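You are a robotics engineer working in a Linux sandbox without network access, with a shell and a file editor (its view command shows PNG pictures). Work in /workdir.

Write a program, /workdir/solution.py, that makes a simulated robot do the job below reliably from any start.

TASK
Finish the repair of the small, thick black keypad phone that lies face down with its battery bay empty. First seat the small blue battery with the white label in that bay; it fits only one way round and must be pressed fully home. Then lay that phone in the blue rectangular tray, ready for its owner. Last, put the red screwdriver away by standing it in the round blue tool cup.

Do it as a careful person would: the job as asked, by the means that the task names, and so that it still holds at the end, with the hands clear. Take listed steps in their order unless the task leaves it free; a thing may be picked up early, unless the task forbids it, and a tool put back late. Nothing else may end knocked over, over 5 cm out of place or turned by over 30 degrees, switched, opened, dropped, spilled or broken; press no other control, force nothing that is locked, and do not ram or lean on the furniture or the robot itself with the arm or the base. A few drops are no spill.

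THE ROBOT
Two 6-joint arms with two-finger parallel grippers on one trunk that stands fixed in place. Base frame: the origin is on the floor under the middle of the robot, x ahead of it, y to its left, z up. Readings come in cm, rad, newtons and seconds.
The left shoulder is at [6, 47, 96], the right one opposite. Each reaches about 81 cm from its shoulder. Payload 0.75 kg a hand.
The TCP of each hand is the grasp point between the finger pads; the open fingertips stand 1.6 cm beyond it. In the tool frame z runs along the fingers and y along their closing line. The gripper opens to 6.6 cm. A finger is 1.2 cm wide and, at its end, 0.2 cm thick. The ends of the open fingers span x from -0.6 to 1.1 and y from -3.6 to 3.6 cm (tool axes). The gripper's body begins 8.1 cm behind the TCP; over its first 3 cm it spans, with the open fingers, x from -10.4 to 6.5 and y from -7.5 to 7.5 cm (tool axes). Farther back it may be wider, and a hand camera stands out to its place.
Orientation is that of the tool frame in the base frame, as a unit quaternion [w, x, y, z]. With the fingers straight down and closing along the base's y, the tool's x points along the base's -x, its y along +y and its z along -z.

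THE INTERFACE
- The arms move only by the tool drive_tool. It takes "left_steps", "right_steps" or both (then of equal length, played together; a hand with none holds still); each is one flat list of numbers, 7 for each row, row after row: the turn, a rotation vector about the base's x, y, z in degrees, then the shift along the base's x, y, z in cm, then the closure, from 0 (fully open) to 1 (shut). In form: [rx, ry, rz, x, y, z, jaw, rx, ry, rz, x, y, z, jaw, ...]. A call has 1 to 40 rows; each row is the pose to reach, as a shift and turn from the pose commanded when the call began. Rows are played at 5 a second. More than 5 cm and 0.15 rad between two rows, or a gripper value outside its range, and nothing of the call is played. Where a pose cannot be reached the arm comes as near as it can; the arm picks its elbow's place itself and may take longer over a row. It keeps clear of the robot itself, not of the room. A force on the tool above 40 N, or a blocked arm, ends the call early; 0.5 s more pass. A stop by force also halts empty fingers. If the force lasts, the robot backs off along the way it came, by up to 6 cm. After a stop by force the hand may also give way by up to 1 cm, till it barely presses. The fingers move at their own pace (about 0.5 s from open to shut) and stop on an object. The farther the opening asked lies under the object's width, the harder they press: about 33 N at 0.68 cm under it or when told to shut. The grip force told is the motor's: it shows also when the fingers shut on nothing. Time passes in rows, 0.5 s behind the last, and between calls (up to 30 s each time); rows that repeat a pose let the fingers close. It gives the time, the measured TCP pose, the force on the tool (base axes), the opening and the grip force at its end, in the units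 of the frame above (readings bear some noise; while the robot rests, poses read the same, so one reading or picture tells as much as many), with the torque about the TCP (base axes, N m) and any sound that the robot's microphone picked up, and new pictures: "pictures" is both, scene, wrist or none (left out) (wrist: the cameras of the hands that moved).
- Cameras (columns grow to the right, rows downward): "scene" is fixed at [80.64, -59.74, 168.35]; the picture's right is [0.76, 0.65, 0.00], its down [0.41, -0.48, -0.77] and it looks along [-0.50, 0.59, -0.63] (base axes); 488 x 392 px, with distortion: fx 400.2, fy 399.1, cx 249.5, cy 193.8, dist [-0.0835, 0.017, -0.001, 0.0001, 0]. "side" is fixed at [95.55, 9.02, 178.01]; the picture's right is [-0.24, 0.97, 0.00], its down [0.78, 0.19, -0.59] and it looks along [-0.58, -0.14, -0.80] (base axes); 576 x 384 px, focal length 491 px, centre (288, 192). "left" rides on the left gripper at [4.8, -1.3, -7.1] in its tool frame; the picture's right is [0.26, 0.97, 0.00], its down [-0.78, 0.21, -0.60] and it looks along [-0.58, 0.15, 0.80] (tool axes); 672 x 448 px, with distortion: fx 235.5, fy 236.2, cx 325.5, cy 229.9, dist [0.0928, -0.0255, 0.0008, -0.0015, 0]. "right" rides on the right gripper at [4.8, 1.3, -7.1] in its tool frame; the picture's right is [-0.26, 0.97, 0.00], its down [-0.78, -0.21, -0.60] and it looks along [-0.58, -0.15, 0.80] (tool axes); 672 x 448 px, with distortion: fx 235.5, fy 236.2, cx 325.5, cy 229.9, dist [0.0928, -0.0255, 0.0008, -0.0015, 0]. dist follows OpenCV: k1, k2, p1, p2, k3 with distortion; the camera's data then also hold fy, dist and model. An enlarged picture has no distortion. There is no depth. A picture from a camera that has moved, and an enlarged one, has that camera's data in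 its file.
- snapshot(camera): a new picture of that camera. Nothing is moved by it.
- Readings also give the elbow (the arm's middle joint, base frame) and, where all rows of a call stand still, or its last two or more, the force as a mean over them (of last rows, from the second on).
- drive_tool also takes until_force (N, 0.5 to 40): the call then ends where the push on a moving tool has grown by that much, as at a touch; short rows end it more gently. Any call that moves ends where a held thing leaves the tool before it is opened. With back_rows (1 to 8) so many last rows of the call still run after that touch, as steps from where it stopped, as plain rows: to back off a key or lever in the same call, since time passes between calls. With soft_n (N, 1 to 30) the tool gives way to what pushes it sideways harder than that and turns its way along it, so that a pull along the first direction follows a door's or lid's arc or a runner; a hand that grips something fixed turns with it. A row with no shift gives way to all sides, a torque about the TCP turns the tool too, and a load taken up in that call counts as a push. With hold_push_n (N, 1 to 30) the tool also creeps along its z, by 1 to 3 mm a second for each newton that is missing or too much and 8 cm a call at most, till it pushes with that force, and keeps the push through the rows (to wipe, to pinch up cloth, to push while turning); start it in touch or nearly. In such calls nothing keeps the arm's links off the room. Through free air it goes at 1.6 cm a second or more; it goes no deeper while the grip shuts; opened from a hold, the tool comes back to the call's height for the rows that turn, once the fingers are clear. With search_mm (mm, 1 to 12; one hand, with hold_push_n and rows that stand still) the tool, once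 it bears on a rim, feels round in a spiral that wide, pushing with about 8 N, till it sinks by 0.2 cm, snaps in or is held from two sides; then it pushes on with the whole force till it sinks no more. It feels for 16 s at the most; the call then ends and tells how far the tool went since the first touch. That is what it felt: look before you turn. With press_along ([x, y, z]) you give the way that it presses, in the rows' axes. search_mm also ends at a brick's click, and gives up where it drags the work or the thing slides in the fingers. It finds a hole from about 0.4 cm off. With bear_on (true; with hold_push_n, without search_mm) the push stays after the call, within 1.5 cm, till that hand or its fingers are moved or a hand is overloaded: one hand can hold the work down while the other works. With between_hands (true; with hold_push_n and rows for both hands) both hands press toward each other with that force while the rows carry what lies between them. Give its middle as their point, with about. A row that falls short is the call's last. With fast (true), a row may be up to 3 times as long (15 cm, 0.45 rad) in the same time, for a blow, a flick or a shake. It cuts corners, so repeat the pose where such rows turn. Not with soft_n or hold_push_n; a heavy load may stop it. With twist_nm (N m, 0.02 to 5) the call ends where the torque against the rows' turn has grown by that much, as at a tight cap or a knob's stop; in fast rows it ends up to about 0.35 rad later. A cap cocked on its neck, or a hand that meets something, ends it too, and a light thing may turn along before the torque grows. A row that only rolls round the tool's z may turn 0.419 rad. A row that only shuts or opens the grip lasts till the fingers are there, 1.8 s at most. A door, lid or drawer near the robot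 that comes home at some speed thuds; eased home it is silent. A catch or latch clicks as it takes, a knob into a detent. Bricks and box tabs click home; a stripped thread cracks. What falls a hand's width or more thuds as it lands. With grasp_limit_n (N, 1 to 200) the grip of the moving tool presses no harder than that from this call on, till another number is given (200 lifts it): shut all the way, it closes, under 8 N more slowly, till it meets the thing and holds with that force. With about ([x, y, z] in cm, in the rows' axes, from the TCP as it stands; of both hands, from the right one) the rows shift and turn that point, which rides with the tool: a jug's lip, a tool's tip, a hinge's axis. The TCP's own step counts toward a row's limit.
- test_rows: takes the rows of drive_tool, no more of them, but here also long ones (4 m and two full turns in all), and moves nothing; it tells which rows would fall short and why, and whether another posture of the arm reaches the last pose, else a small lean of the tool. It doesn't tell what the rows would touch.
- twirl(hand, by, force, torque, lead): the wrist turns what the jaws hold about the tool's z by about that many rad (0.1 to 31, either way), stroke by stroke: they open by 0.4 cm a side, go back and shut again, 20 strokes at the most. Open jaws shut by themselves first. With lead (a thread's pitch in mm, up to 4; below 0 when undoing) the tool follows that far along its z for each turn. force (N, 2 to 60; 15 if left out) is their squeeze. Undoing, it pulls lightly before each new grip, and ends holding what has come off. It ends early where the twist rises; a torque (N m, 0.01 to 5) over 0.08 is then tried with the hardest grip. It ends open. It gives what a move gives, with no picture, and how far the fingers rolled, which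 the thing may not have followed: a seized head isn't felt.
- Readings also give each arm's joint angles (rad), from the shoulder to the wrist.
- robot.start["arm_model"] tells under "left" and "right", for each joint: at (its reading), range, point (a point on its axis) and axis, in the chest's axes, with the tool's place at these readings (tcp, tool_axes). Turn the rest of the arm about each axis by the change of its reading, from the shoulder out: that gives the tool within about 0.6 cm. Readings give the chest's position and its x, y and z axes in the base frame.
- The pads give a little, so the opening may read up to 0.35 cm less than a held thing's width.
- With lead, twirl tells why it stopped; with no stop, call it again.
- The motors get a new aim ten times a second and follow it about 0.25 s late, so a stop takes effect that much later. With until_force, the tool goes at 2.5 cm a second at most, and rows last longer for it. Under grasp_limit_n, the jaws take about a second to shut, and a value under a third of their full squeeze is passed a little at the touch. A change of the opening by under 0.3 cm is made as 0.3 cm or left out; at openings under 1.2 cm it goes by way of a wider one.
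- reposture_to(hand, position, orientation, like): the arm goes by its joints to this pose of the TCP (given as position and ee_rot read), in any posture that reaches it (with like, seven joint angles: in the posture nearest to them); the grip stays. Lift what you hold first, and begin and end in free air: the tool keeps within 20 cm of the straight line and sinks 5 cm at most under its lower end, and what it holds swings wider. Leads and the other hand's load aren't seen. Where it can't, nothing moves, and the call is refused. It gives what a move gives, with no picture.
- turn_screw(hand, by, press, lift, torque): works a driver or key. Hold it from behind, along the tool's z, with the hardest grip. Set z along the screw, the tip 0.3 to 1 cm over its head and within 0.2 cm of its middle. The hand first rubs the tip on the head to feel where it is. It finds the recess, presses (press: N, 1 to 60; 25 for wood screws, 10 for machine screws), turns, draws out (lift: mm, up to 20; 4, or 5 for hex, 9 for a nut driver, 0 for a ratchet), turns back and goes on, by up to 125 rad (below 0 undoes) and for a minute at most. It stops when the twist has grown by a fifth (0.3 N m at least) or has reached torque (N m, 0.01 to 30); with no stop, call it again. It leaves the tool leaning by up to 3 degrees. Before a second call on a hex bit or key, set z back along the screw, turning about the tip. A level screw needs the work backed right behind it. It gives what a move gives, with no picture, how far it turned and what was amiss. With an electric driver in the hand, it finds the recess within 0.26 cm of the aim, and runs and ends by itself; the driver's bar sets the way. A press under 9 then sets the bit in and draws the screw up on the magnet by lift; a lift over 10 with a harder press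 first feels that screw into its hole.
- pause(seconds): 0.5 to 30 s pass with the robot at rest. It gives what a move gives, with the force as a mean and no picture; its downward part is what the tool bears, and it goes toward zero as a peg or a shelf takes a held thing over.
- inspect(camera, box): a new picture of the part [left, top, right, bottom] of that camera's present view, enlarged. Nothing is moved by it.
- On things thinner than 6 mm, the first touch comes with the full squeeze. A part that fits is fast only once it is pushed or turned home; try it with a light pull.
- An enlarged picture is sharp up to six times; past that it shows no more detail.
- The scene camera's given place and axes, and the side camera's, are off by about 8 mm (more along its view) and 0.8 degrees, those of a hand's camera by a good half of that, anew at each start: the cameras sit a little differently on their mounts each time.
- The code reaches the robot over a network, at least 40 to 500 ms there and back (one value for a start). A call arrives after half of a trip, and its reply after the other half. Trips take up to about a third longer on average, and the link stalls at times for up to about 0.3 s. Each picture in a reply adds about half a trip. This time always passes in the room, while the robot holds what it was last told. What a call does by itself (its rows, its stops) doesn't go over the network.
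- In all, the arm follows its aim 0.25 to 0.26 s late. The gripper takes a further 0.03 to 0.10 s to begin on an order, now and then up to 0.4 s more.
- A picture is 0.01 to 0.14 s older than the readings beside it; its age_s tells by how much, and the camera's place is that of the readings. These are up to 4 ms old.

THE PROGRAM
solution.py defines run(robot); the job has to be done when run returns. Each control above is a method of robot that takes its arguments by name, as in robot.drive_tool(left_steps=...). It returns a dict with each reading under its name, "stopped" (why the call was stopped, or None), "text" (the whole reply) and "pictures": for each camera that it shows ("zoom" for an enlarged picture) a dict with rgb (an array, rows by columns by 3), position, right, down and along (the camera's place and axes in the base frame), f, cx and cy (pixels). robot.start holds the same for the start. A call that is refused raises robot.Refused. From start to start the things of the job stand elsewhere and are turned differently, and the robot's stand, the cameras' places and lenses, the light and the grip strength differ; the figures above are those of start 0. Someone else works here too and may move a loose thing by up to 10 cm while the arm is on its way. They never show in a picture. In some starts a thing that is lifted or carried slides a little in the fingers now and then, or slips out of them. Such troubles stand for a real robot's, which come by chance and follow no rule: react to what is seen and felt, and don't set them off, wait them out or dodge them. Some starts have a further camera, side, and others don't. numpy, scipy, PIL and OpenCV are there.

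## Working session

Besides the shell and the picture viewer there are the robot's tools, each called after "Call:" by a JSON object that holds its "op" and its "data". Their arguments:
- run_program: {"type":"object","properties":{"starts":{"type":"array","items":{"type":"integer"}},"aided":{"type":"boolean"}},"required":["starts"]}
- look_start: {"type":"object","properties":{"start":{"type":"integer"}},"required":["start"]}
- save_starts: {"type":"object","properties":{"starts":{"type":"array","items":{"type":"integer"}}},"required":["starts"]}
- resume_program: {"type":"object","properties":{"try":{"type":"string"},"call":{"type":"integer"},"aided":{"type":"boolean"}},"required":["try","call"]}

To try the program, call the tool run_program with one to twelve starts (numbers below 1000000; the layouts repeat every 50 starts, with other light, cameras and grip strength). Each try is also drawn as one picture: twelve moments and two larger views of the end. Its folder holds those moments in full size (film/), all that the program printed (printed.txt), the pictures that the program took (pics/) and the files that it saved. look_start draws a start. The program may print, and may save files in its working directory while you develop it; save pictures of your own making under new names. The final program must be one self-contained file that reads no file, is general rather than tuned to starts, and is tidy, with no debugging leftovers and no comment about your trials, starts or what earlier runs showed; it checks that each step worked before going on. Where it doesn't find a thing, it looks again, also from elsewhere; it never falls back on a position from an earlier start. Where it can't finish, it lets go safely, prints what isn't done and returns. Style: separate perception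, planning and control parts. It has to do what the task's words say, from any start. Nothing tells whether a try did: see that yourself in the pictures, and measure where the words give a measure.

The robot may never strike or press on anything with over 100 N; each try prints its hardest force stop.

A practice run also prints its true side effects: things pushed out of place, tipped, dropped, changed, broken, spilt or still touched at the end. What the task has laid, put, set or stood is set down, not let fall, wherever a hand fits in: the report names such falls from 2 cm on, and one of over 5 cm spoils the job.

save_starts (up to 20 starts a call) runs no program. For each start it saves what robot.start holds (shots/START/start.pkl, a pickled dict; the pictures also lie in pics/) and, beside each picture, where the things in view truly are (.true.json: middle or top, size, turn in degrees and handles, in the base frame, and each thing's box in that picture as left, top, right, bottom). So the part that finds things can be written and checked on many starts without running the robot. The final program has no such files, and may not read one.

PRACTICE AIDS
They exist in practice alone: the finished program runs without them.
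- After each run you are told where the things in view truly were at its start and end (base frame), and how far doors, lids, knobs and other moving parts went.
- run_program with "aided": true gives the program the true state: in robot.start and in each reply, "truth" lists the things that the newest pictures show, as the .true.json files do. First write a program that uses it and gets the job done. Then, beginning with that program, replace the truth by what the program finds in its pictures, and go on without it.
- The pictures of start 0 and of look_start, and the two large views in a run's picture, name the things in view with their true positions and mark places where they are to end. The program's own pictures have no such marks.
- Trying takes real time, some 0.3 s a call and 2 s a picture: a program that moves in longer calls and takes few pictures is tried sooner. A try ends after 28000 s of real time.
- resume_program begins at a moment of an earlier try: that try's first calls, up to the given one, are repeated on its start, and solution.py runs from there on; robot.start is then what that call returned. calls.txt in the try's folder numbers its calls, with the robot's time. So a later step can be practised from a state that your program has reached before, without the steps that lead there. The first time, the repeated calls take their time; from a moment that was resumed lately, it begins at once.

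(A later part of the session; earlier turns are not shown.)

```bash
cd /workdir; cat src/p1_geometry.py
```

```text
"""Seat the battery in the keypad phone, lay the phone in the tray, stand the screwdriver in the cup.

Lengths are in cm, angles in rad, poses are 4 x 4 matrices. The parts of the program:
geometry, perception (shapes fitted to pictures), planning (kinematics, clearance,
grasps), control (the arms) and the job itself.
"""
import itertools
from dataclasses import dataclass

import cv2
import numpy as np
from scipy import fft, ndimage
from scipy.spatial import ConvexHull
from scipy.spatial.transform import Rotation

COUNTER_Z = 90.0


# ---------------------------------------------------------------- geometry

def pose_of(rotation=np.eye(3), position=(0, 0, 0)):
    pose = np.eye(4)
    pose[:3, :3] = rotation
    pose[:3, 3] = position
    return pose


def shift(x=0.0, y=0.0, z=0.0):
    return pose_of(position=(x, y, z))


def turn(axis, angle):
    """The pose that turns by an angle about the axis 'x', 'y' or 'z'."""
    i, j = {"x": (1, 2), "y": (2, 0), "z": (0, 1)}[axis]
    pose = np.eye(4)
    pose[i, i] = pose[j, j] = np.cos(angle)
    pose[j, i] = np.sin(angle)
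    pose[i, j] = -np.sin(angle)
    return pose


def flat_pose(x, y, yaw=0.0):
    """The pose of a thing that lies flat on the counter."""
    return shift(x, y, COUNTER_Z) @ turn("z", yaw)


def inverse(pose):
    return pose_of(pose[:3, :3].T, -pose[:3, :3].T @ pose[:3, 3])


def apply(pose, points):
    return np.asarray(points, float) @ pose[:3, :3].T + pose[:3, 3]


def rotation_vector(pose):
    return Rotation.from_matrix(pose[:3, :3]).as_rotvec()


def rotation_by(vector):
    return Rotation.from_rotvec(vector).as_matrix()


def yaw_of(pose):
    return np.arctan2(pose[1, 0], pose[0, 0])


def tilt_of(pose):
    return np.arccos(np.clip(pose[2, 2], -1, 1))


def gap(a, b):
    """The distance and the angle between two poses."""
    return np.linalg.norm(a[:3, 3] - b[:3, 3]), np.linalg.norm(rotation_vector(inverse(a) @ b))


def apart(a, b):
    """The distance between two poses as seen from above."""
    return np.linalg.norm((a - b)[:2, 3])


def turned(a, b):
    """The angle between two poses as seen from above."""
    return (yaw_of(a) - yaw_of(b) + np.pi) % (2 * np.pi) - np.pi


def blend(a, b, share):
    rotation = a[:3, :3] @ rotation_by(share * rotation_vector(inverse(a) @ b))
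    return pose_of(rotation, (1 - share) * a[:3, 3] + share * b[:3, 3])


def unit(vectors):
    return vectors / (np.linalg.norm(vectors, axis=-1, keepdims=True) + 1e-12)
```

```bash
cd /workdir; cat src/p2_perception.py | head -520
```

```text
# ---------------------------------------------------------------- perception: pictures

class View:
    """A picture with its camera. `hidden` marks the pixels that something near covers."""

    def __init__(self, picture, correction=np.eye(4)):
        self.rgb = np.asarray(picture["rgb"], np.float32)
        self.size = np.array(self.rgb.shape[1::-1])
        self.focal = np.array([picture["f"], picture.get("fy", picture["f"])])
        self.centre = np.array([picture["cx"], picture["cy"]]) - 0.5
        self.distortion = np.array(picture.get("dist", np.zeros(5)), float)
        axes = np.column_stack([picture["right"], picture["down"], picture["along"]])
        self.pose = correction @ pose_of(Rotation.from_matrix(axes).as_matrix(), picture["position"])
        self.hidden = np.zeros(self.rgb.shape[:2], np.uint8)
        self._images = {}

    @property
    def eye(self):
        return self.pose[:3, 3]

    def project(self, points):
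        local = apply(inverse(self.pose), points)
        plane = np.clip(local[..., :2] / np.maximum(local[..., 2:], 1e-3), -20, 20)
        x, y = plane[..., 0], plane[..., 1]
        k1, k2, p1, p2, k3 = self.distortion
        square = np.minimum(x * x + y * y, 3.0)
        gain = 1 + square * (k1 + square * (k2 + square * k3))
        bent = np.stack([x * gain + 2 * p1 * x * y + p2 * (square + 2 * x * x),
                         y * gain + 2 * p2 * x * y + p1 * (square + 2 * y * y)], -1)
        return bent * self.focal + self.centre

    def shows(self, pixels, border=3):
        inside = np.all((pixels >= border) & (pixels <= self.size - 1 - border), axis=-1)
        index = np.clip(np.round(pixels), 0, self.size - 1).astype(int)
        return inside & (self.hidden[index[..., 1], index[..., 0]] == 0)

    def hide(self, points, margin=0.15):
        """Mark what lies behind the convex hull of these points as hidden."""
        points = points[apply(inverse(self.pose), points)[:, 2] > 0.5]
        if len(points) > 2:
            hull = cv2.convexHull(np.round(self.project(points)).astype(np.int32))
            cv2.fillPoly(self.hidden, [hull], 1)
            cv2.polylines(self.hidden, [hull], True, 1, int(2 * margin * self.scale(points)) + 1)

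    def scale(self, points):
        """Pixels to the cm at these points."""
        return self.focal[0] / max(np.median(apply(inverse(self.pose), points)[..., 2]), 2.0)

    def image(self, channel, blur):
        """The picture's brightness, redness or blueness, blurred by so many pixels."""
        blur = round(2 * blur) / 2
        if (channel, blur) not in self._images:
            weights = {"light": (0.4, 0.45, 0.15), "red": (1, -1, 0), "blue": (-1, 0, 1)}[channel]
            plain = self.rgb @ np.float32(weights)
            self._images[channel, blur] = cv2.GaussianBlur(plain, (0, 0), blur) if blur else plain
        return self._images[channel, blur]

    def sample(self, channel, pixels, blur):
        pixels = pixels.astype(np.float32)
        return cv2.remap(self.image(channel, blur), pixels[..., 0], pixels[..., 1], cv2.INTER_LINEAR,
                         borderMode=cv2.BORDER_REPLICATE)

    def level(self, channel, pixels, blur):
        """A channel on a scale that depends little on the exposure."""
        light = self.sample("light", pixels, blur)
        if channel == "light":
            return np.log(np.maximum(light, 0) + 15)
        return np.clip(self.sample(channel, pixels, blur) / (light + 15), 0, 1)


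# ---------------------------------------------------------------- perception: shapes

def line(a, b, polarity, spacing=0.3):
    """Edge samples, a row each: point, direction, polarity (1: higher on the left, 0: either)."""
    a, b = np.array(a, float), np.array(b, float)
    count = max(1, int(round(np.linalg.norm(b - a) / spacing)))
    points = a + np.outer((np.arange(count) + 0.5) / count, b - a)
    return np.column_stack([points, np.tile(unit(b - a), (count, 1)), np.full(count, polarity)])


def chain(corners, polarity, spacing=0.3):
    return np.vstack([line(a, b, polarity, spacing) for a, b in zip(corners, np.roll(corners, -1, 0))])


def ring(x, y, z, radius, count):
    angles = np.arange(count) * 2 * np.pi / count
    return np.column_stack([x + radius * np.cos(angles), y + radius * np.sin(angles), np.full(count, z)])


def box(xs, ys, zs):
    return np.array(list(itertools.product(xs, ys, zs)), float)


def silhouette(corners, eye, spacing):
    """The outline of a convex body that stands out from its background."""
    along = unit(corners.mean(0) - eye)
    right = unit(np.cross(along, (0.3, 0.9, 0.31)))
    rays = corners - eye
    flat = np.column_stack([rays @ right, rays @ np.cross(right, along)]) / np.maximum(rays @ along, 0.1)[:, None]
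    return chain(corners[cv2.convexHull(np.float32(flat * 1000), returnPoints=False)[:, 0]], 1, spacing)


def within(x, y, half_width, low, high, radius=0.0):
    """Which points lie in a rectangle with rounded corners."""
    dx = np.maximum(np.abs(x) - half_width + radius, 0)
    dy = np.maximum(np.abs(y - (low + high) / 2) - (high - low) / 2 + radius, 0)
    return np.hypot(dx, dy) <= radius


class Shape:
    """What a thing looks like. Its origin is under its middle, z is up and y runs along it.

    `paint` gives the look from above for the coarse search (NaN: unknown), in the planes `layers`;
    `edges` gives the edges seen from a point, for the fine fit.
    """
    channel = "light"
    rest_height = 0.0
    may_lean = True
    rounding = 0.0
    wall = np.inf
    yaws = np.radians(np.arange(0, 360, 8))
    grain = 0.2
    contrast = 0.15
    proposals = 5
    least_match = 0.45
    least_support = 0.6
    search_widths = (0.5, 0.3, 0.2, 0.12, 0.06, 0.04)

    def coloured_right(self, view, pose):
        return True


class Battery(Shape):
    """The contacts are at +y, beside the blue part of the label."""
    name = "battery"
    corners = box((-1.95, 1.95), (-3.2, 3.2), (0, 0.5))
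    layers = (0.5,)
    top = 0.5
    least_support = 0.75

    def paint(self, x, y):
        white = within(x, y, 1.78, -2.93, 0.5) | (y > 2.76)
        print_ = within(x + 0.97, y, 0.6, -1.0, 0.2) | within(x, y, 1.2, -2.4, -1.85)
        return np.where(within(x, y, 1.95, -3.2, 3.2), white - 0.45 * print_, np.nan)

    def edges(self, eye):
        z = self.top
        edges = [line((-1.6, -2.93, z), (1.6, -2.93, z), 1), line((1.78, -2.7, z), (1.78, 0.3, z), 1),
                 line((1.6, 0.505, z), (-1.6, 0.505, z), 1), line((-1.78, 0.3, z), (-1.78, -2.7, z), 1),
                 line((-1.8, 2.757, z), (1.8, 2.757, z), 1, 0.2)]
        for x in (0.6, 1.004, 1.408):
            edges += [line((x - 0.138, 2.95, z), (x - 0.138, 3.13, z), 1), line((x + 0.138, 2.95, z), (x + 0.138, 3.13, z), -1)]
        return np.vstack(edges)

    def coloured_right(self, view, pose):
        def blueness(ys):
            pixels = view.project(apply(pose, box(np.linspace(-1.7, 1.7, 8), ys, [self.top])))
            seen = view.shows(pixels, 0)
            return np.median(view.level("blue", pixels[None], 0.5)[0][seen]) if seen.any() else np.nan
        return not blueness((0.7, 1.5, 2.1)) - blueness((-1.3, -1.5, -2.7)) < 0.1


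class Phone(Shape):
    """The camera hump with its silver plate is at +y; the bay's pins stand against the hump."""
    name = "phone"
    corners = box((-2.6, 2.6), (-6.1, 6.1), (0, 1.42))
    layers = (1.5,)
    rim, floor, hump = 1.41, 0.91, 1.56
    bay_half_width, bay_foot = 2.15, -4.94
    seat = shift(0, -1.48, 0.87)
    plate = np.array([(-1.5, 2.59), (1.5, 2.59), (1.6, 4.7), (0.4, 5.3), (-1.6, 5.0)])
    lens = (0.7, 4.19)
    rounding = 1.0
    contrast = 0.1
    proposals = 20
    least_support = 0.7

    def paint(self, x, y):
        following = np.roll(self.plate, -1, 0)
        on_plate = np.all([(b[0] - a[0]) * (y - a[1]) >= (b[1] - a[1]) * (x - a[0]) for a, b in zip(self.plate, following)], 0)
        bright = on_plate & (np.hypot(x - self.lens[0], y - self.lens[1]) > 0.32)
        bay = within(x, y, self.bay_half_width, self.bay_foot, 1.9)
        return np.where(within(x, y, 2.55, -6.05, 6.05, 1.0) & ~bay, bright, np.nan)

    def body_edges(self, eye):
        z = self.hump
        edges = [line((-1.25, 2.59, z), (1.25, 2.59, z), 1, 0.2), line((1.51, 2.8, z), (1.595, 4.5, z), 1, 0.2),
                 line((1.4, 4.8, z), (0.55, 5.22, z), 1, 0.2), line((0.2, 5.27, z), (-1.3, 5.04, z), 1, 0.2),
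                 line((-1.58, 4.7, z), (-1.5, 2.8, z), 1, 0.2), chain(ring(*self.lens, z + 0.035, 0.325, 10), -1)]
        for side in (-1, 1):
            if side * eye[0] < 2.6:
                edges.append(line((side * 2.6, -4.8, self.rim), (side * 2.6, 4.8, self.rim), 0, 0.5))
            if side * eye[1] < 6.1:
                y, top = (6.0, z) if side * (6.1 - eye[1]) > 0.67 * eye[2] > 0 else (side * 6.1, self.rim)
                edges.append(line((-1.5, y, top), (1.5, y, top), 0, 0.5))
        return edges

    def edges(self, eye):
        edges = self.body_edges(eye)
        for side in (-1, 1):
            x = side * self.bay_half_width
            if self.bay_half_width - side * eye[0] > 0.15 * eye[2]:
                edges += [line((x, -4.6, self.rim), (x, 1.5, self.rim), -side, 0.5), line((x, -4.6, self.floor), (x, 1.2, self.floor), side, 0.7)]
        if eye[1] - self.bay_foot > 0.15 * eye[2]:
            edges += [line((-1.8, self.bay_foot, self.rim), (1.8, self.bay_foot, self.rim), -1, 0.5),
                      line((-1.6, self.bay_foot, self.floor), (1.6, self.bay_foot, self.floor), 1, 0.7)]
        return np.vstack(edges)

    def coloured_right(self, view, pose):
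        pixels = view.project(apply(pose, box((-2.0, 0.0, 2.0), (2.2, 5.6), [self.hump])))[None]
        return np.median(view.level("red", pixels, 0.5) + view.level("blue", pixels, 0.5)) < 0.3


class PhoneBack(Phone):
    """The phone without its bay, for when something may lie on that."""

    def edges(self, eye):
        return np.vstack(self.body_edges(eye))


class LoadedPhone(Phone):
    """The phone with the battery in its bay. The battery has play along the bay, so only its lengthwise edges count."""
    name = "phone with its battery"

    def edges(self, eye):
        battery = BATTERY.edges(eye)
        battery[:, :3] = apply(self.seat, battery[:, :3])
        return np.vstack(self.body_edges(eye) + [battery[(battery[:, 4] != 0) & (battery[:, 1] < 0)]])


class Tray(Shape):
    name = "tray"
    corners = box((-5.0, 5.0), (-7.0, 7.0), (0, 3.5))
    layers = (0.0, 3.5)
    channel = "blue"
    yaws = np.radians(np.arange(0, 180, 10))
    grain = 0.5
    search_widths = (1.5, 1.0, 0.5, 0.3, 0.15, 0.1)
    floor = wall = 0.25
    may_lean = False

    def paint(self, x, y):
        return np.where(within(x, y, 7.5, -9.5, 9.5), within(x, y, 5.0, -7.0, 7.0), np.nan)

    def edges(self, eye):
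        return silhouette(self.corners, eye, 0.6)

    def coloured_right(self, view, pose):
        return filled(self, view, pose, chain(box((-4.5, 4.5), (-6.5, 6.5), [3.2])[[0, 1, 3, 2]], 0, 1.5)[:, :3], 0.4)


class Cup(Shape):
    name = "cup"
    radius = rounding = 3.81
    height, floor, wall = 8.5, 0.4, 0.4
    corners = np.vstack([ring(0, 0, 0, 3.61, 40), ring(0, 0, height, radius, 40)])
    layers = (0.0, 4.25, 8.5)
    channel = "blue"
    yaws = (0.0,)
    grain = 0.4
    contrast = 0.06
    may_lean = False
    least_match, least_support = 0.35, 0.7
    search_widths = (1.5, 1.0, 0.5, 0.3, 0.2, 0.15)

    def paint(self, x, y):
        return np.where(np.hypot(x, y) < 6.0, np.hypot(x, y) < self.radius, np.nan)

    def edges(self, eye):
        return silhouette(self.corners, eye, 0.6)

    def coloured_right(self, view, pose):
        return filled(self, view, pose, np.vstack([ring(0, 0, z, 2.6, 8) for z in (1, 4, 7.5)]), 0.2)


class Screwdriver(Shape):
    """The origin is on its axis. From the tip at +y: steel, a red hexagon with silver rings, a knurl, a wider cap."""
    name = "screwdriver"
    tip = 5.15
    corners = box((-0.6, 0.6), (-6.35, tip), (-0.5, 0.6))
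    rest_height = 0.5
    layers = (0.0,)
    channel = "red"
    yaws = np.radians(np.arange(0, 360, 6))
    rings = -1.78 + 0.7 * np.arange(5)
    cap = np.vstack([ring(0, 0, y, r, 12)[:, [0, 2, 1]] for y, r in ((-5.15, 0.35), (-5.7, 0.63), (-6.35, 0.63))])
    search_widths = (0.6, 0.4, 0.25, 0.15, 0.1, 0.08)

    def paint(self, x, y):
        red = within(x, y, 0.5, -5.2, 2.1) | within(x, y, 0.7, -6.35, -5.4)
        return np.where(within(x, y, 1.8, -7.6, 4.5), red, np.nan)

    def edges(self, eye):
        up = unit(eye * (1, 0, 1))
        right = np.cross((0, 1, 0), up)

        def side(y0, y1, offset, spacing):
            return line(offset * right + (0, y0, 0), offset * right + (0, y1, 0), np.sign(offset), spacing)

        def across(y, polarity, spacing):
            return line(0.44 * up + 0.24 * right + (0, y, 0), 0.44 * up - 0.24 * right + (0, y, 0), polarity, spacing)

        cap = silhouette(self.cap, eye, 0.2)
        edges = [across(2.11, 1, 0.06), cap[cap[:, 1] < -5.5]]
        for sign in (-1, 1):
            edges.append(side(-4.3, -2.1, sign * 0.44, 0.25))
            edges += [side(y + 0.15, y + 0.55, sign * 0.49, 0.2) for y in self.rings] + [side(1.7, 2.0, sign * 0.49, 0.15)]
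            edges += [across(y - sign * 0.055, sign, 0.24) for y in self.rings]
        return np.vstack(edges)

    def coloured_right(self, view, pose):
        return filled(self, view, pose, box([0], (-6, -5.7, -4, -3.5, -3, -2.5, *(self.rings + 0.35), 1.7), [0]), 0.3)


def filled(shape, view, pose, points, least):
    """Whether most of these points of a shape show its colour."""
    pixels = view.project(apply(pose, points))
    levels = view.level(shape.channel, pixels[None], 0.5)[0][view.shows(pixels, 0)]
    return len(levels) > 0 and np.mean(levels > least) > 0.7


class Fingers(Shape):
    """The outline of the fully open fingers in the tool frame; it tells how the hand's camera sits."""
    contrast = 0.08
    search_widths = (0.5, 0.3, 0.15, 0.08)
    corners = box((-0.8, 1.6), (-4.3, 4.3), (-1.0, 1.6))

    def edges(self, eye):
        edges = []
        for side in (-1, 1):
            ridge, back, flare, end = (0.989, -0.12, 0.089, 1.66) if side * eye[1] > 0 else (0.955, -0.095, 0.208, 1.62)
            y = side * 3.3
            edges += [line((ridge + 0.056, side * 3.367, 1.35), (ridge + 0.492, side * 4.098, -0.6), side, 0.13),
                      line((0.1, y, end), (0.75, y, end), side, 0.07),
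                      line((back - 0.25 * flare, y, 1.35), (back - 2.5 * flare, y, -0.9), -side, 0.14)]
        return np.vstack(edges)


BATTERY, PHONE, PHONE_BACK, LOADED_PHONE = Battery(), Phone(), PhoneBack(), LoadedPhone()
TRAY, CUP, SCREWDRIVER, FINGERS = Tray(), Cup(), Screwdriver(), Fingers()


# ---------------------------------------------------------------- perception: search and fit

@dataclass
class Sighting:
    pose: np.ndarray
    support: float
    seen: float
    match: float = 0.0

    @property
    def evidence(self):
        """Edges that are found count for a sighting, edges that are missed against it, hidden ones not at all."""
        return self.seen * (self.support - 0.4)


def propose(shape, view, area, lift):
    """Likely flat poses in an area (x0, x1, y0, y1), by masked correlation in top views of the picture."""
    reach = np.linalg.norm(shape.corners[:, :2], axis=1).max() + 2.5
    half = int(reach / shape.grain)
    xs = np.arange(area[0] - half * shape.grain, area[1] + reach, shape.grain)
    ys = np.arange(area[2] - half * shape.grain, area[3] + reach, shape.grain)
    size = [fft.next_fast_len(len(axis), True) for axis in (xs, ys)]
    tops = []
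    for height in shape.layers:
        points = np.stack(np.broadcast_arrays(xs[:, None], ys, COUNTER_Z + shape.rest_height + lift + height), -1)
        pixels = view.project(points)
        valid = np.float32(view.shows(pixels, 0))
        if not valid.any():
            return []
        level = view.level(shape.channel, pixels, 0.4 * shape.grain * view.scale(points[valid > 0]))
        level = (level - level[valid > 0].mean()) * valid
        tops.append([fft.rfft2(layer, size) for layer in (valid, level, level * level)])

    def correlate(spectrum, kernel):
        return fft.irfft2(spectrum * kernel, size)[:len(xs) - 2 * half, :len(ys) - 2 * half]

    offsets = np.arange(-half, half + 1) * shape.grain
    scores = []
    for yaw in shape.yaws:
        cos, sin = np.cos(yaw), np.sin(yaw)
        paint = shape.paint(cos * offsets[:, None] + sin * offsets, cos * offsets - sin * offsets[:, None])
        mask = np.float32(~np.isnan(paint))
        paint = np.float32(np.nan_to_num(paint - np.nanmean(paint)))
        ones, plain, square = (np.conj(fft.rfft2(layer, size)) for layer in (mask, paint, paint * paint))
        score = 0
        for valid, level, level_square in tops:
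            pixels = np.maximum(correlate(valid, ones), 1)
            level_sum, paint_sum = correlate(level, ones), correlate(valid, plain)
            level_spread = np.maximum(correlate(level_square, ones) - level_sum ** 2 / pixels, 0) + pixels * 0.08 ** 2
            paint_spread = np.maximum(correlate(valid, square) - paint_sum ** 2 / pixels, 0.7 * np.sum(paint * paint))
            shared = correlate(level, plain) - level_sum * paint_sum / pixels
            score = score + shared / np.sqrt(level_spread * paint_spread) * (pixels > 0.5 * mask.sum())
        scores.append(score / len(tops))
    scores = np.array(scores)
    peaks = np.argwhere((scores == ndimage.maximum_filter(scores, (5, 9, 9), mode=("wrap", "nearest", "nearest")))
                        & (scores > shape.least_match))
    peaks = sorted(map(tuple, peaks), key=lambda peak: -scores[peak])[:shape.proposals]
    return [(flat_pose(xs[i + half], ys[j + half], shape.yaws[k]) @ shift(z=shape.rest_height + lift), float(scores[k, i, j]))
            for k, i, j in peaks]


def share_seen(edges, seen):
    """How much of a shape's edges is seen; it takes both lengthwise and crosswise ones."""
    lengthwise = np.abs(edges[:, 4]) > np.abs(edges[:, 3])
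    if lengthwise.all() or not lengthwise.any():
        return seen.mean(-1)
    return np.sqrt(seen[..., lengthwise].mean(-1) * seen[..., ~lengthwise].mean(-1))


def measure_edges(shape, view, pose, width):
    """For the visible edge samples: their points, picture normals, nearest edge pixels and whether one was found."""
    edges = shape.edges(apply(inverse(pose), view.eye))
    points = apply(pose, edges[:, :3])
    pixels = view.project(points)
    seen = view.shows(pixels)
    if seen.sum() < 8:
        return None
    share = share_seen(edges, seen)
    edges, pixels, points = edges[seen], pixels[seen], points[seen]
    tangents = unit(view.project(points + 0.01 * edges[:, 3:6] @ pose[:3, :3].T) - pixels)
    normals = tangents[:, ::-1] * (1, -1)
    scale = view.scale(points)
    radius = max(2.0, width * scale)
    blur = max(0.5, radius / 5)
    steps = np.linspace(-radius, radius, 25)
    across = pixels[:, None] + steps[:, None] * normals[:, None]
    slope = 0
    for along in np.linspace(-0.08, 0.08, 5) * scale:
        centre = across + along * tangents[:, None]
        offset = max(1.0, blur) * normals[:, None]
        slope = slope + (view.sample(shape.channel, centre + offset, blur) - view.sample(shape.channel, centre - offset, blur)) / 5
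    polarity = edges[:, 6:]
    slope = np.where(polarity == 0, np.abs(slope), slope * polarity)
    inner = slope[:, 1:-1]
    crests = np.where((inner >= slope[:, :-2]) & (inner >= slope[:, 2:]), inner, 0)
    best = np.argmax(crests * np.exp(-(steps[1:-1] / radius) ** 2), axis=1)
    rows = np.arange(len(best))
    before, peak, after = slope[rows, best], slope[rows, best + 1], slope[rows, best + 2]
    between = np.clip(0.5 * (before - after) / np.minimum(before - 2 * peak + after, -1e-6), -0.5, 0.5)
    targets = pixels + (steps[best + 1] + between * (steps[1] - steps[0]))[:, None] * normals
    found = crests[rows, best] > shape.contrast * (view.sample("light", targets[None], blur)[0] + 10)
    return edges[:, :3], normals, targets, found & view.shows(targets, 1), radius, share


def nudged(pose, step):
    return pose @ pose_of(rotation_by(step[3:]), step[:3])


LYING, LEANING = (3, 3, 1, 0.07, 0.07, 0.3), (3, 3, 2, 0.3, 0.3, 0.3)


def fit(shape, views, guess, leeway, widths=None):
    """Fit a shape's pose to the edges in the views. `leeway` is how far the guess may be off."""
    step, leeway = np.zeros(6), np.array(leeway, float)
    for width in np.repeat(widths or shape.search_widths, 2):
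        measured = [(view, measure_edges(shape, view, nudged(guess, step), width)) for view in views]
        measured = [(view, *edges) for view, edges in measured if edges]
        if not measured:
            return Sighting(guess, 0.0, 0.0)

        def misses(step):
            pose = nudged(guess, step)
            return np.concatenate([np.sum((view.project(apply(pose, points)) - targets) * normals, axis=1) / radius
                                   for view, points, normals, targets, _, radius, _ in measured])

        found = np.concatenate([edges[4] for edges in measured])
        miss = misses(step)
        slopes = np.column_stack([(misses(step + 1e-4 * axis) - miss) / 1e-4 for axis in np.eye(6)])
        change = np.zeros(6)
        for softness in (0.6, 0.4, 0.25, 0.15):
            weights = found / (1 + ((miss + slopes @ change) / softness) ** 2) ** 2 / 0.5 ** 2
            normal = slopes.T @ (slopes * weights[:, None]) + np.diag(leeway ** -2)
            change = -np.linalg.solve(normal, slopes.T @ (weights * miss) + step / leeway ** 2)
        step = step + change
    support = np.mean(found & (np.abs(misses(step)) < 0.45))
    return Sighting(nudged(guess, step), float(support), max(edges[6] for edges in measured))


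def search(shape, view, area, lift=0.0):
    """The sightings of a shape about so far over an area of the counter, the best first. Off the counter it may lean."""
    if shape is LOADED_PHONE:
        guesses = [(sighting.pose @ inverse(PHONE.seat), sighting.match)
                   for sighting in search(BATTERY, view, area, lift + PHONE.seat[2, 3])]
    else:
        guesses = propose(shape, view, area, lift)
    sightings = []
    for guess, match in guesses:
        sighting = fit(shape, [view], guess, LEANING if lift > 1 else LYING)
        sighting.match = match
        if shape.coloured_right(view, sighting.pose):
            sightings.append(sighting)
    return sorted(sightings, key=lambda sighting: -sighting.evidence - sighting.match)


def scan(shape, view, guess, distance, angle):
    """The few poses near a guess, shifted and turned in its plane, whose edges match the picture best."""
    grain = shape.search_widths[2]
    edges = shape.edges(apply(inverse(guess), view.eye))
    steps = grain * np.arange(-int(distance / grain), int(distance / grain) + 1)
    offsets = box(steps, steps, [0]) @ guess[:3, :3].T
    reach = np.linalg.norm(edges[:, :2], axis=1).max()
    yaws = grain / reach * np.arange(-int(angle * reach / grain), int(angle * reach / grain) + 1)
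    scores = []
    for yaw in yaws:
        pose = guess @ turn("z", yaw)
        points = apply(pose, edges[:, :3]) + offsets[:, None]
        pixels = view.project(points)
        blur = max(0.5, 0.4 * grain * view.scale(points[len(offsets) // 2]))
        sideways = 1.5 * blur * unit(view.project(points + 0.01 * edges[:, 3:6] @ pose[:3, :3].T) - pixels)[..., ::-1] * (1, -1)
        slope = view.sample(shape.channel, pixels + sideways, blur) - view.sample(shape.channel, pixels - sideways, blur)
        slope = np.where(edges[:, 6] == 0, np.abs(slope), slope * edges[:, 6]) / (view.sample("light", pixels, blur) + 10)
        scores.append(np.mean(view.shows(pixels) * (np.clip(slope / (3 * shape.contrast), 0, 1) - 0.2), axis=1))
    scores = np.reshape(scores, (len(yaws), len(steps), len(steps)))
    peaks = sorted(map(tuple, np.argwhere(scores == ndimage.maximum_filter(scores, 3))), key=lambda peak: -scores[peak])
    return [guess @ shift(steps[i], steps[j]) @ turn("z", yaws[k]) for k, i, j in peaks[:4]]


def laid_flat(shape, pose):
```

```bash
cd /workdir; sed -n 520,623p src/p2_perception.py; cat src/p3_planning.py | head -250
```

```text
def laid_flat(shape, pose):
    return flat_pose(*pose[:2, 3], yaw_of(pose)) @ shift(z=shape.rest_height)


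def around(pose, distance):
    x, y = pose[:2, 3]
    return x - distance, x + distance, y - distance, y + distance


def like(shape, pose, other):
    """Of the poses in which a thing looks the same, the one that is nearest to another."""
    if shape is CUP:
        return pose @ turn("z", -turned(pose, other))
    return pose @ turn("z", np.pi) if shape is TRAY and abs(turned(pose, other)) > np.pi / 2 else pose


def has_moved(shape, pose, before, distance=3.5):
    return apart(pose, before) > distance or abs(turned(like(shape, pose, before), before)) > 0.19


def convincing(shape, sighting, doubt):
    """The less of a thing is seen and the less is known of its place, the better its edges have to match."""
    return sighting.seen > 0.2 and sighting.support >= shape.least_support + 0.3 * min(doubt, 1) * max(0.8 - sighting.seen, 0)


def recognise(shape, view, guess, doubt):
    """A convincing sighting of a thing that is expected within `doubt` of a pose, or None."""
    angle = 0.02 + 0.03 * doubt
    leeway = (doubt + 0.3, doubt + 0.3, 0.2 + 0.4 * doubt, angle, angle, 3 * angle)

    def sightings():
        yield fit(shape, [view], guess, leeway)
        for start in [guess] + scan(shape, view, guess, doubt + 0.6, 0.0 if shape is CUP else 2 * angle):
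            yield fit(shape, [view], start, leeway, shape.search_widths[2:])
        if doubt >= 1:
            yield from search(shape, view, around(guess, doubt + 2.0), guess[2, 3] - COUNTER_Z - shape.rest_height)

    def leaning():
        for pitch, roll in ((0, 0), (0.3, 0), (-0.3, 0), (0, 0.4), (0, -0.4)) if shape.may_lean and doubt >= 1 else ():
            yield fit(shape, [view], guess @ turn("x", pitch) @ turn("y", roll), LEANING)

    return best_of(shape, view, sightings(), doubt) or best_of(shape, view, leaning(), doubt)


def recognise_held(shape, view, guess):
    """A convincing sighting of a thing in the fingers, which may have slid or swung a little, or None."""
    starts = itertools.product((0, 0.6, -0.6, 1.2, -1.2), (0, 0.2, -0.2))
    return best_of(shape, view, (fit(shape, [view], guess @ shift(y=along) @ turn("x", swing), (0.2, 0.6, 0.4, 0.2, 0.04, 0.04))
                                 for along, swing in starts), 1.0)


def best_of(shape, view, sightings, doubt):
    """The best convincing one of some sightings, or None. Earlier ones are preferred, and a very good one is taken at once."""
    best = None
    for sighting in sightings:
        if convincing(shape, sighting, doubt) and shape.coloured_right(view, sighting.pose):
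            if best is None or sighting.evidence > best.evidence + 0.02:
                best = sighting
            if best.support > 0.9 and best.seen > 0.6:
                break
    return best


def against_seat(things):
    """The battery's pose in the frame of its seat."""
    return inverse(things[PHONE] @ PHONE.seat) @ things[BATTERY]


def over_bay(offset):
    """Whether a battery at this pose against its seat lies the right way round, with most of it over the bay."""
    return abs(offset[0, 3]) < 1.2 and abs(offset[1, 3]) < 0.6 and abs(turned(offset, np.eye(4))) < 0.4


def in_bay(offset):
    """Whether a battery at this pose against its seat lies within the bay, ready to be pressed."""
    return np.linalg.norm(offset[:2, 3]) < 0.25 and abs(turned(offset, np.eye(4))) < 0.07 and offset[2, 3] < 0.33


def is_home(offset, before, snap_heard):
    """Whether a pressed battery is fully home, from its poses against its seat now and before the press."""
    sunk = offset[2, 3] < 0.08 or before[2, 3] - offset[2, 3] > 0.07
    return tilt_of(offset) < 0.035 and (sunk if snap_heard else offset[2, 3] < 0.035)


def in_tray(things):
    """Whether the phone lies flat on the tray's floor."""
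    pose = inverse(things[TRAY]) @ things[LOADED_PHONE]
    return abs(pose[0, 3]) < 3.0 and abs(pose[1, 3]) < 1.6 and pose[2, 3] < 1.0 and tilt_of(pose) < 0.1


def red_in_cup(view, cup):
    """The area of red within the cup's mouth, in cm^2."""
    steps = np.arange(-3.3, 3.35, 0.1)
    points = box(steps, steps, [CUP.height])
    pixels = view.project(apply(cup, points[np.hypot(*points[:, :2].T) < 3.3]))
    return 0.01 * np.sum((view.level("red", pixels[None], 0.5)[0] > 0.4) & view.shows(pixels, 0))


def find_fingers(views):
    """Where the open fingers truly are in views given in the tool frame."""
    starts = [(0, 0, 0), *box((-0.4, 0.4), (-0.4, 0.4), (-0.5, 0.5))]
    loose = [fit(FINGERS, views, shift(*start), (1.2, 1.2, 1.2, 0.006, 0.006, 0.006)) for start in starts]
    best = max(loose, key=lambda sighting: sighting.support)
    return fit(FINGERS, views, best.pose, (1, 1, 1, 0.004, 0.004, 0.004), (0.15, 0.08, 0.06))


# ---------------------------------------------------------------- planning: arm and hand

class Kinematics:
    """An arm as waist, shoulder, elbow and a spherical wrist (roll, pitch, roll)."""
    easy = np.array([(-1.9, -0.5, 0.9, -1.6, 0.5, -2.45), (1.9, 1.5, 2.1, 1.6, 1.7, 2.45)])
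    margin = np.array([(0.5, 0.5, 0.26, 1.0, 0.3, 0.4), (0.5, 0.3, 0.3, 1.0, 0.3, 0.4)])

    def __init__(self, start, side):
        model = start["arm_model"][side]
        points = np.array(model["point"])
        self.shoulder = points[1] + start["chest position"]
        self.upper = np.linalg.norm(points[3] - points[1])
        self.fore = np.linalg.norm(points[5] - points[3])
        self.hand = np.linalg.norm(model["tcp"] - points[5])

    def forward(self, joints):
        waist, lean, bend, twist, pitch, roll = joints
        elbow = shift(*self.shoulder) @ turn("z", waist) @ turn("y", lean) @ shift(z=self.upper)
        wrist = elbow @ turn("y", bend) @ shift(z=self.fore)
        return wrist @ turn("z", twist) @ turn("y", pitch) @ turn("z", roll) @ shift(z=self.hand)

    def joints(self, poses, least_bend=0.0):
        """The joints for a pose or an array of poses; where they are too far, the arm points at them."""
        wrist = poses[..., :3, 3] - self.hand * poses[..., :3, 2] - self.shoulder
        x, y, z = np.moveaxis(wrist, -1, 0)
        cosine = (x * x + y * y + z * z - self.upper ** 2 - self.fore ** 2) / (2 * self.upper * self.fore)
        bend = np.arccos(np.clip(cosine, -1, np.cos(least_bend)))
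        waist = np.arctan2(y, x)
        lean = np.arctan2(np.hypot(x, y), z) - np.arctan2(self.fore * np.sin(bend), self.upper + self.fore * np.cos(bend))
        slope = lean + bend
        across = np.stack([-np.sin(waist), np.cos(waist), 0 * waist], -1)
        along = np.stack([np.cos(waist) * np.sin(slope), np.sin(waist) * np.sin(slope), np.cos(slope)], -1)
        rest = np.stack([np.cross(across, along), across, along], -2) @ poses[..., :3, :3]
        return np.stack([waist, lean, bend, np.arctan2(rest[..., 1, 2], rest[..., 0, 2]),
                         np.arccos(np.clip(rest[..., 2, 2], -1, 1)), np.arctan2(rest[..., 2, 1], -rest[..., 2, 0])], -1)

    def strain(self, poses, slack=1.0):
        """0 for easy poses, about 1 near a limit, infinite beyond `slack` times the margin."""
        joints = self.joints(poses)
        excess = np.maximum(np.maximum((self.easy[0] - joints) / self.margin[0], (joints - self.easy[1]) / self.margin[1]), 0)
        return np.where(excess.max(-1) > slack, np.inf, np.sum(excess ** 2, -1))


FULL_OPENING = 6.6
FINGERTIP = np.array([0.43, 0.0, 1.6])
FINGER_SECTIONS = np.array([(1.6, -0.15, 1.0, 0.2), (-3.3, -1.5, 2.2, 2.1), (-5.0, -2.85, 2.85, 2.5), (-7.0, -2.1, 2.1, 2.6)])
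HAND_BODY = np.vstack([box(np.linspace(-2.1, 2.1, 3), np.linspace(-7.6, 7.6, 9), (-7.2, -10)),
                       box(np.linspace(2, 6.5, 3), np.linspace(-2.6, 2.6, 3), (-6.8, -9.4)),
                       box(np.linspace(-11, -4, 4), np.linspace(-2.8, 2.8, 3), (-9.4, -14)),
                       box((-4, 4), (-3.5, 3.5), (-13, -17, -21, -24))])


def finger_points(opening, side, depths):
    """The corners of a finger's cross-sections at these values of the tool's z."""
    z, *columns = FINGER_SECTIONS[::-1].T
    sections = zip(depths, *(np.interp(depths, z, column) for column in columns))
    return np.vstack([box((low, high), side * (opening / 2 + np.array([0, thickness])), [depth])
                      for depth, low, high, thickness in sections])


def finger_hulls(opening):
    return [finger_points(opening, side, depths) for side in (-1, 1) for depths in ((1.6, -3.3), (-3.3, -5.0))]


def outline_points(shape):
    """Points on the faces of a shape's bounding box, in its own frame."""
    low, high = shape.corners.min(0), shape.corners.max(0)
    return box(*(np.linspace(a, b, int((b - a) / 1.1) + 2) for a, b in zip(low, high)))


@dataclass
class Hand:
    """What a hand carries through the room: its opening, a held shape and that shape's pose in the tool frame."""
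    opening: float = FULL_OPENING
    load: Shape = None
    grip: np.ndarray = None

    def tips(self):
        """Points of the fingers and the load."""
        points = [finger_points(self.opening, side, np.linspace(1.6, -7, 15)) for side in (-1, 1)]
        return np.vstack(points + ([apply(self.grip, outline_points(self.load))] if self.load else []))

    def hulls(self):
        return finger_hulls(self.opening) + ([apply(self.grip, self.load.corners)] if self.load else [])


# ---------------------------------------------------------------- planning: clearance and routes

class Ground:
    """The part of the counter that is known to be there and free: where the things lay at first, and in front of that."""

    def __init__(self, things):
        points = np.vstack([apply(pose, shape.corners)[:, :2] for shape, pose in things.items() if shape is not CUP])
        self.low, self.high = points.min(0), points.max(0)
        self.sides = ConvexHull([*points, self.low, (self.low[0], self.high[1])]).equations

    def outside(self, points):
        """How far points are outside of it; below 0 within."""
        return (points[..., :2] @ self.sides[:, :2].T + self.sides[:, 2]).max(-1)


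def distance_to(shape, points, hollow):
    """How far points, given in a shape's frame, are from it; 0 within."""
    extent = np.abs(shape.corners).max(0)
    dx, dy = np.moveaxis(np.abs(points[..., :2]) - extent[:2] + shape.rounding, -1, 0)
    outside = np.hypot(np.maximum(dx, 0), np.maximum(dy, 0)) + np.minimum(np.maximum(dx, dy), 0) - shape.rounding
    inside = -outside - (shape.wall if hollow else np.inf)
    return np.hypot(np.maximum(np.maximum(outside, inside), 0), np.maximum(points[..., 2] - extent[2], 0))


def carried(poses, points):
    """Points of the tool frame as they lie for each of several tool poses."""
    return points @ np.swapaxes(poses[..., :3, :3], -1, -2) + poses[..., None, :3, 3]


def clearance(poses, hand, things, hollow=True):
    """For each tool pose the room around the hand. Its body needs more room, and stays over low clutter."""
    tips, body = carried(poses, hand.tips()), carried(poses, HAND_BODY)
    room = body[..., 2].min(-1) - COUNTER_Z - 2.0
    for shape, pose in things.items():
        local = inverse(pose)
        room = np.minimum(room, distance_to(shape, apply(local, tips), hollow).min(-1))
        room = np.minimum(room, distance_to(shape, apply(local, body), False).min(-1) - 0.7)
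    return room


def height_of(poses, hand):
    return carried(poses, hand.tips())[..., 2].min(-1) - COUNTER_Z


def between(a, b, count):
    return [a + (b - a) * share for share in np.linspace(0, 1, count + 1)[1:]]


def route(kinematics, start, goal, hand, things):
    """The corners of the lowest clear way between two tool poses, or None. Between them the joints move evenly."""
    ends = np.array([start, goal])
    joints, heights = kinematics.joints(ends), height_of(ends, hand)
    radii = np.linalg.norm(ends[:, :2, 3] - kinematics.shoulder[:2], axis=1)
    distance, angle = gap(start, goal)
    length = distance + 10 * angle
    needed = min(0.6 + 0.06 * length, 2.0)
    allowed = np.minimum(clearance(ends, hand, things), needed) - 0.15
    for height in (-np.inf if length < 7 else 2.5, 3.5, 5, 7, 9, 11, 14, 18, 23):
        raised = joints - np.outer(np.maximum(height - heights, 0) / radii, (0, 1, 0, 0, 0, 0))
        legs = [between(joints[0], raised[0], 6), between(*raised, int(length) + 4), between(raised[1], joints[1], 6)]
        poses = [np.array([kinematics.forward(point) for point in leg]) for leg in legs]
        limits = (allowed[0], max(allowed.min(), 0.05) if length < 7 else needed - 0.15, max(allowed[1], 0.05))
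        if all(clearance(leg, hand, things).min() >= limit for leg, limit in zip(poses, limits)):
            return [kinematics.forward(point) for point in raised] + [goal]
    return None


def viewpoint(arm, shown, work, things, ground, doubt, lowest):
    """A tool pose near `work`, turned like it and at least `lowest` higher, that shows some shapes at their poses well.

    The greater the doubt about their place, the more a full view counts against the way to go.
    A load is kept low and over the counter.
    """
    eye, span = arm.eye(), 1.0 + 0.5 * min(doubt, 2.0) + max(np.ptp(shape.corners[:, 2]) for shape in shown) / 8
    offsets = box(np.arange(-8, 9) * span, np.arange(-8, 9) * span, lowest + np.array([0, 0.8, 2, 3.5, 5.5, 8]) * span)
    poses = np.tile(work, (len(offsets), 1, 1))
    poses[:, :3, 3] += offsets

    def shares(shape, pose, error):
        edges = shape.edges(apply(inverse(pose) @ shift(z=lowest) @ work, eye.eye))
        points = apply(pose, edges[:, :3] + error) - offsets[:, None]
        return share_seen(edges, eye.shows(eye.project(apply(inverse(work), points)), 8))

    share = np.mean([np.min([shares(shape, pose, error) for shape, pose in shown.items()], 0)
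                     for error in ((doubt, 0, 0), (-doubt, 0, 0), (0, doubt, 0), (0, -doubt, 0))], 0)
    costs = np.linalg.norm(offsets * (1, 1, 2.0 if arm.hand.load else 0.6), axis=1) + 0.3 * arm.strain(poses, 1.4)
    costs += 60 * np.maximum(min(0.25 + 0.22 * doubt, 0.8) - share, 0) - (10 + 20 * doubt) * np.sqrt(np.minimum(share, 0.9))
    if arm.hand.load:
        middle = (work @ arm.hand.grip)[:3, 3]
        costs[ground.outside(middle + offsets) > max(ground.outside(middle), -3.0)] = np.inf
    for index in np.argsort(costs)[:600]:
        high_enough = np.hypot(*offsets[index, :2]) < 4 or height_of(poses[index], arm.hand) > 2.2
        if np.isfinite(costs[index]) and high_enough and clearance(poses[index], arm.hand, things, False) > 0.3 + 0.6 * doubt:
            return poses[index]
    return None


# ---------------------------------------------------------------- planning: holds, goals and detours

@dataclass
class Handling:
    """How a thing is gripped: its width, the opening to come with, where along it, and how low the fingertips go.

    The first of the places and depths are the best; with the fingertips over `shallowest` a grip is unsafe.
    """
    width: float
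    opening: float
    places: tuple
    depths: tuple
    shallowest: float
    tilt_cost: float


PHONE_HANDLING = Handling(5.2, FULL_OPENING, (-0.2, -1.5, -3.0, -4.2), (0.3, 0.5, 0.7), 0.95, 1.5)
HANDLING = {BATTERY: Handling(3.9, 5.2, (0.0, -1.3, 1.3, -2.4, 2.4), (0.1, 0.19, 0.28), 0.7, 5.0),
            PHONE: PHONE_HANDLING, LOADED_PHONE: PHONE_HANDLING,
            SCREWDRIVER: Handling(0.9, 2.4, (-3.8, -4.4, -2.8, -1.3, 0.0), (-0.45, -0.3), 0.3, 0.5)}


def hold_at(y, depth, yaw, tilt):
    """A tool pose in a thing's frame, with the fingertips' lower corner at a depth. The camera's side goes down by `tilt`."""
    return shift(0, y, depth + 0.55 * abs(np.sin(tilt))) @ turn("z", yaw) @ turn("y", np.pi - tilt) @ shift(*-FINGERTIP)


def holds_of(shape, places=None, depths=None, rolls=(0.0, 0.2, -0.2)):
    """The ways to grip a thing across, at so many of its places and depths, and what each costs."""
    handling, holds, costs = HANDLING[shape], [], []
    for y, depth, roll, yaw, tilt in itertools.product(handling.places[:places], handling.depths[:depths], rolls,
                                                       (np.pi / 2, -np.pi / 2), np.radians(np.arange(-30, 40, 6))):
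        middle = shift(z=depth + 0.6 * abs(roll))
        holds.append(middle @ turn("y", roll) @ hold_at(y, 0, yaw, tilt))
        costs.append(0.5 * abs(y - handling.places[0]) + handling.tilt_cost * tilt ** 2 + 10 * abs(roll)
                     + 8 * (depth - handling.depths[0]))
    return np.array(holds), np.array(costs)


@dataclass
class Destination:
    """Where a thing may go: poses in the frame of a base (None: the room), their costs, and the way down to them."""
    base: Shape
    poses: np.ndarray
    costs: np.ndarray
    rise: float

    def goals(self, things):
        return things[self.base] @ self.poses if self.base else self.poses


def standing_in_cup():
    choices = list(itertools.product(np.radians(np.arange(0, 360, 12)), np.radians((-14, -7, 0, 7, 14, 21)), (0.7, 1.4)))
    upright = turn("z", np.pi / 2) @ turn("x", -np.pi / 2) @ shift(y=-SCREWDRIVER.tip)
    poses = [turn("z", heading) @ shift(-4 * np.tan(lean), 0, CUP.floor + drop) @ turn("y", lean) @ upright
             for heading, lean, drop in choices]
    return Destination(CUP, np.array(poses), np.array([8 * (lean - 0.08) ** 2 + drop for _, lean, drop in choices]), 9.0)


def on_counter(pose):
    return Destination(None, pose[None], np.zeros(1), 2.5)


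IN_BAY = Destination(PHONE, PHONE.seat[None], np.zeros(1), 2.5)
IN_TRAY = Destination(TRAY, np.array([shift(z=TRAY.floor) @ turn("z", yaw) for yaw in (0, np.pi)]), np.zeros(2), 4.3)
```

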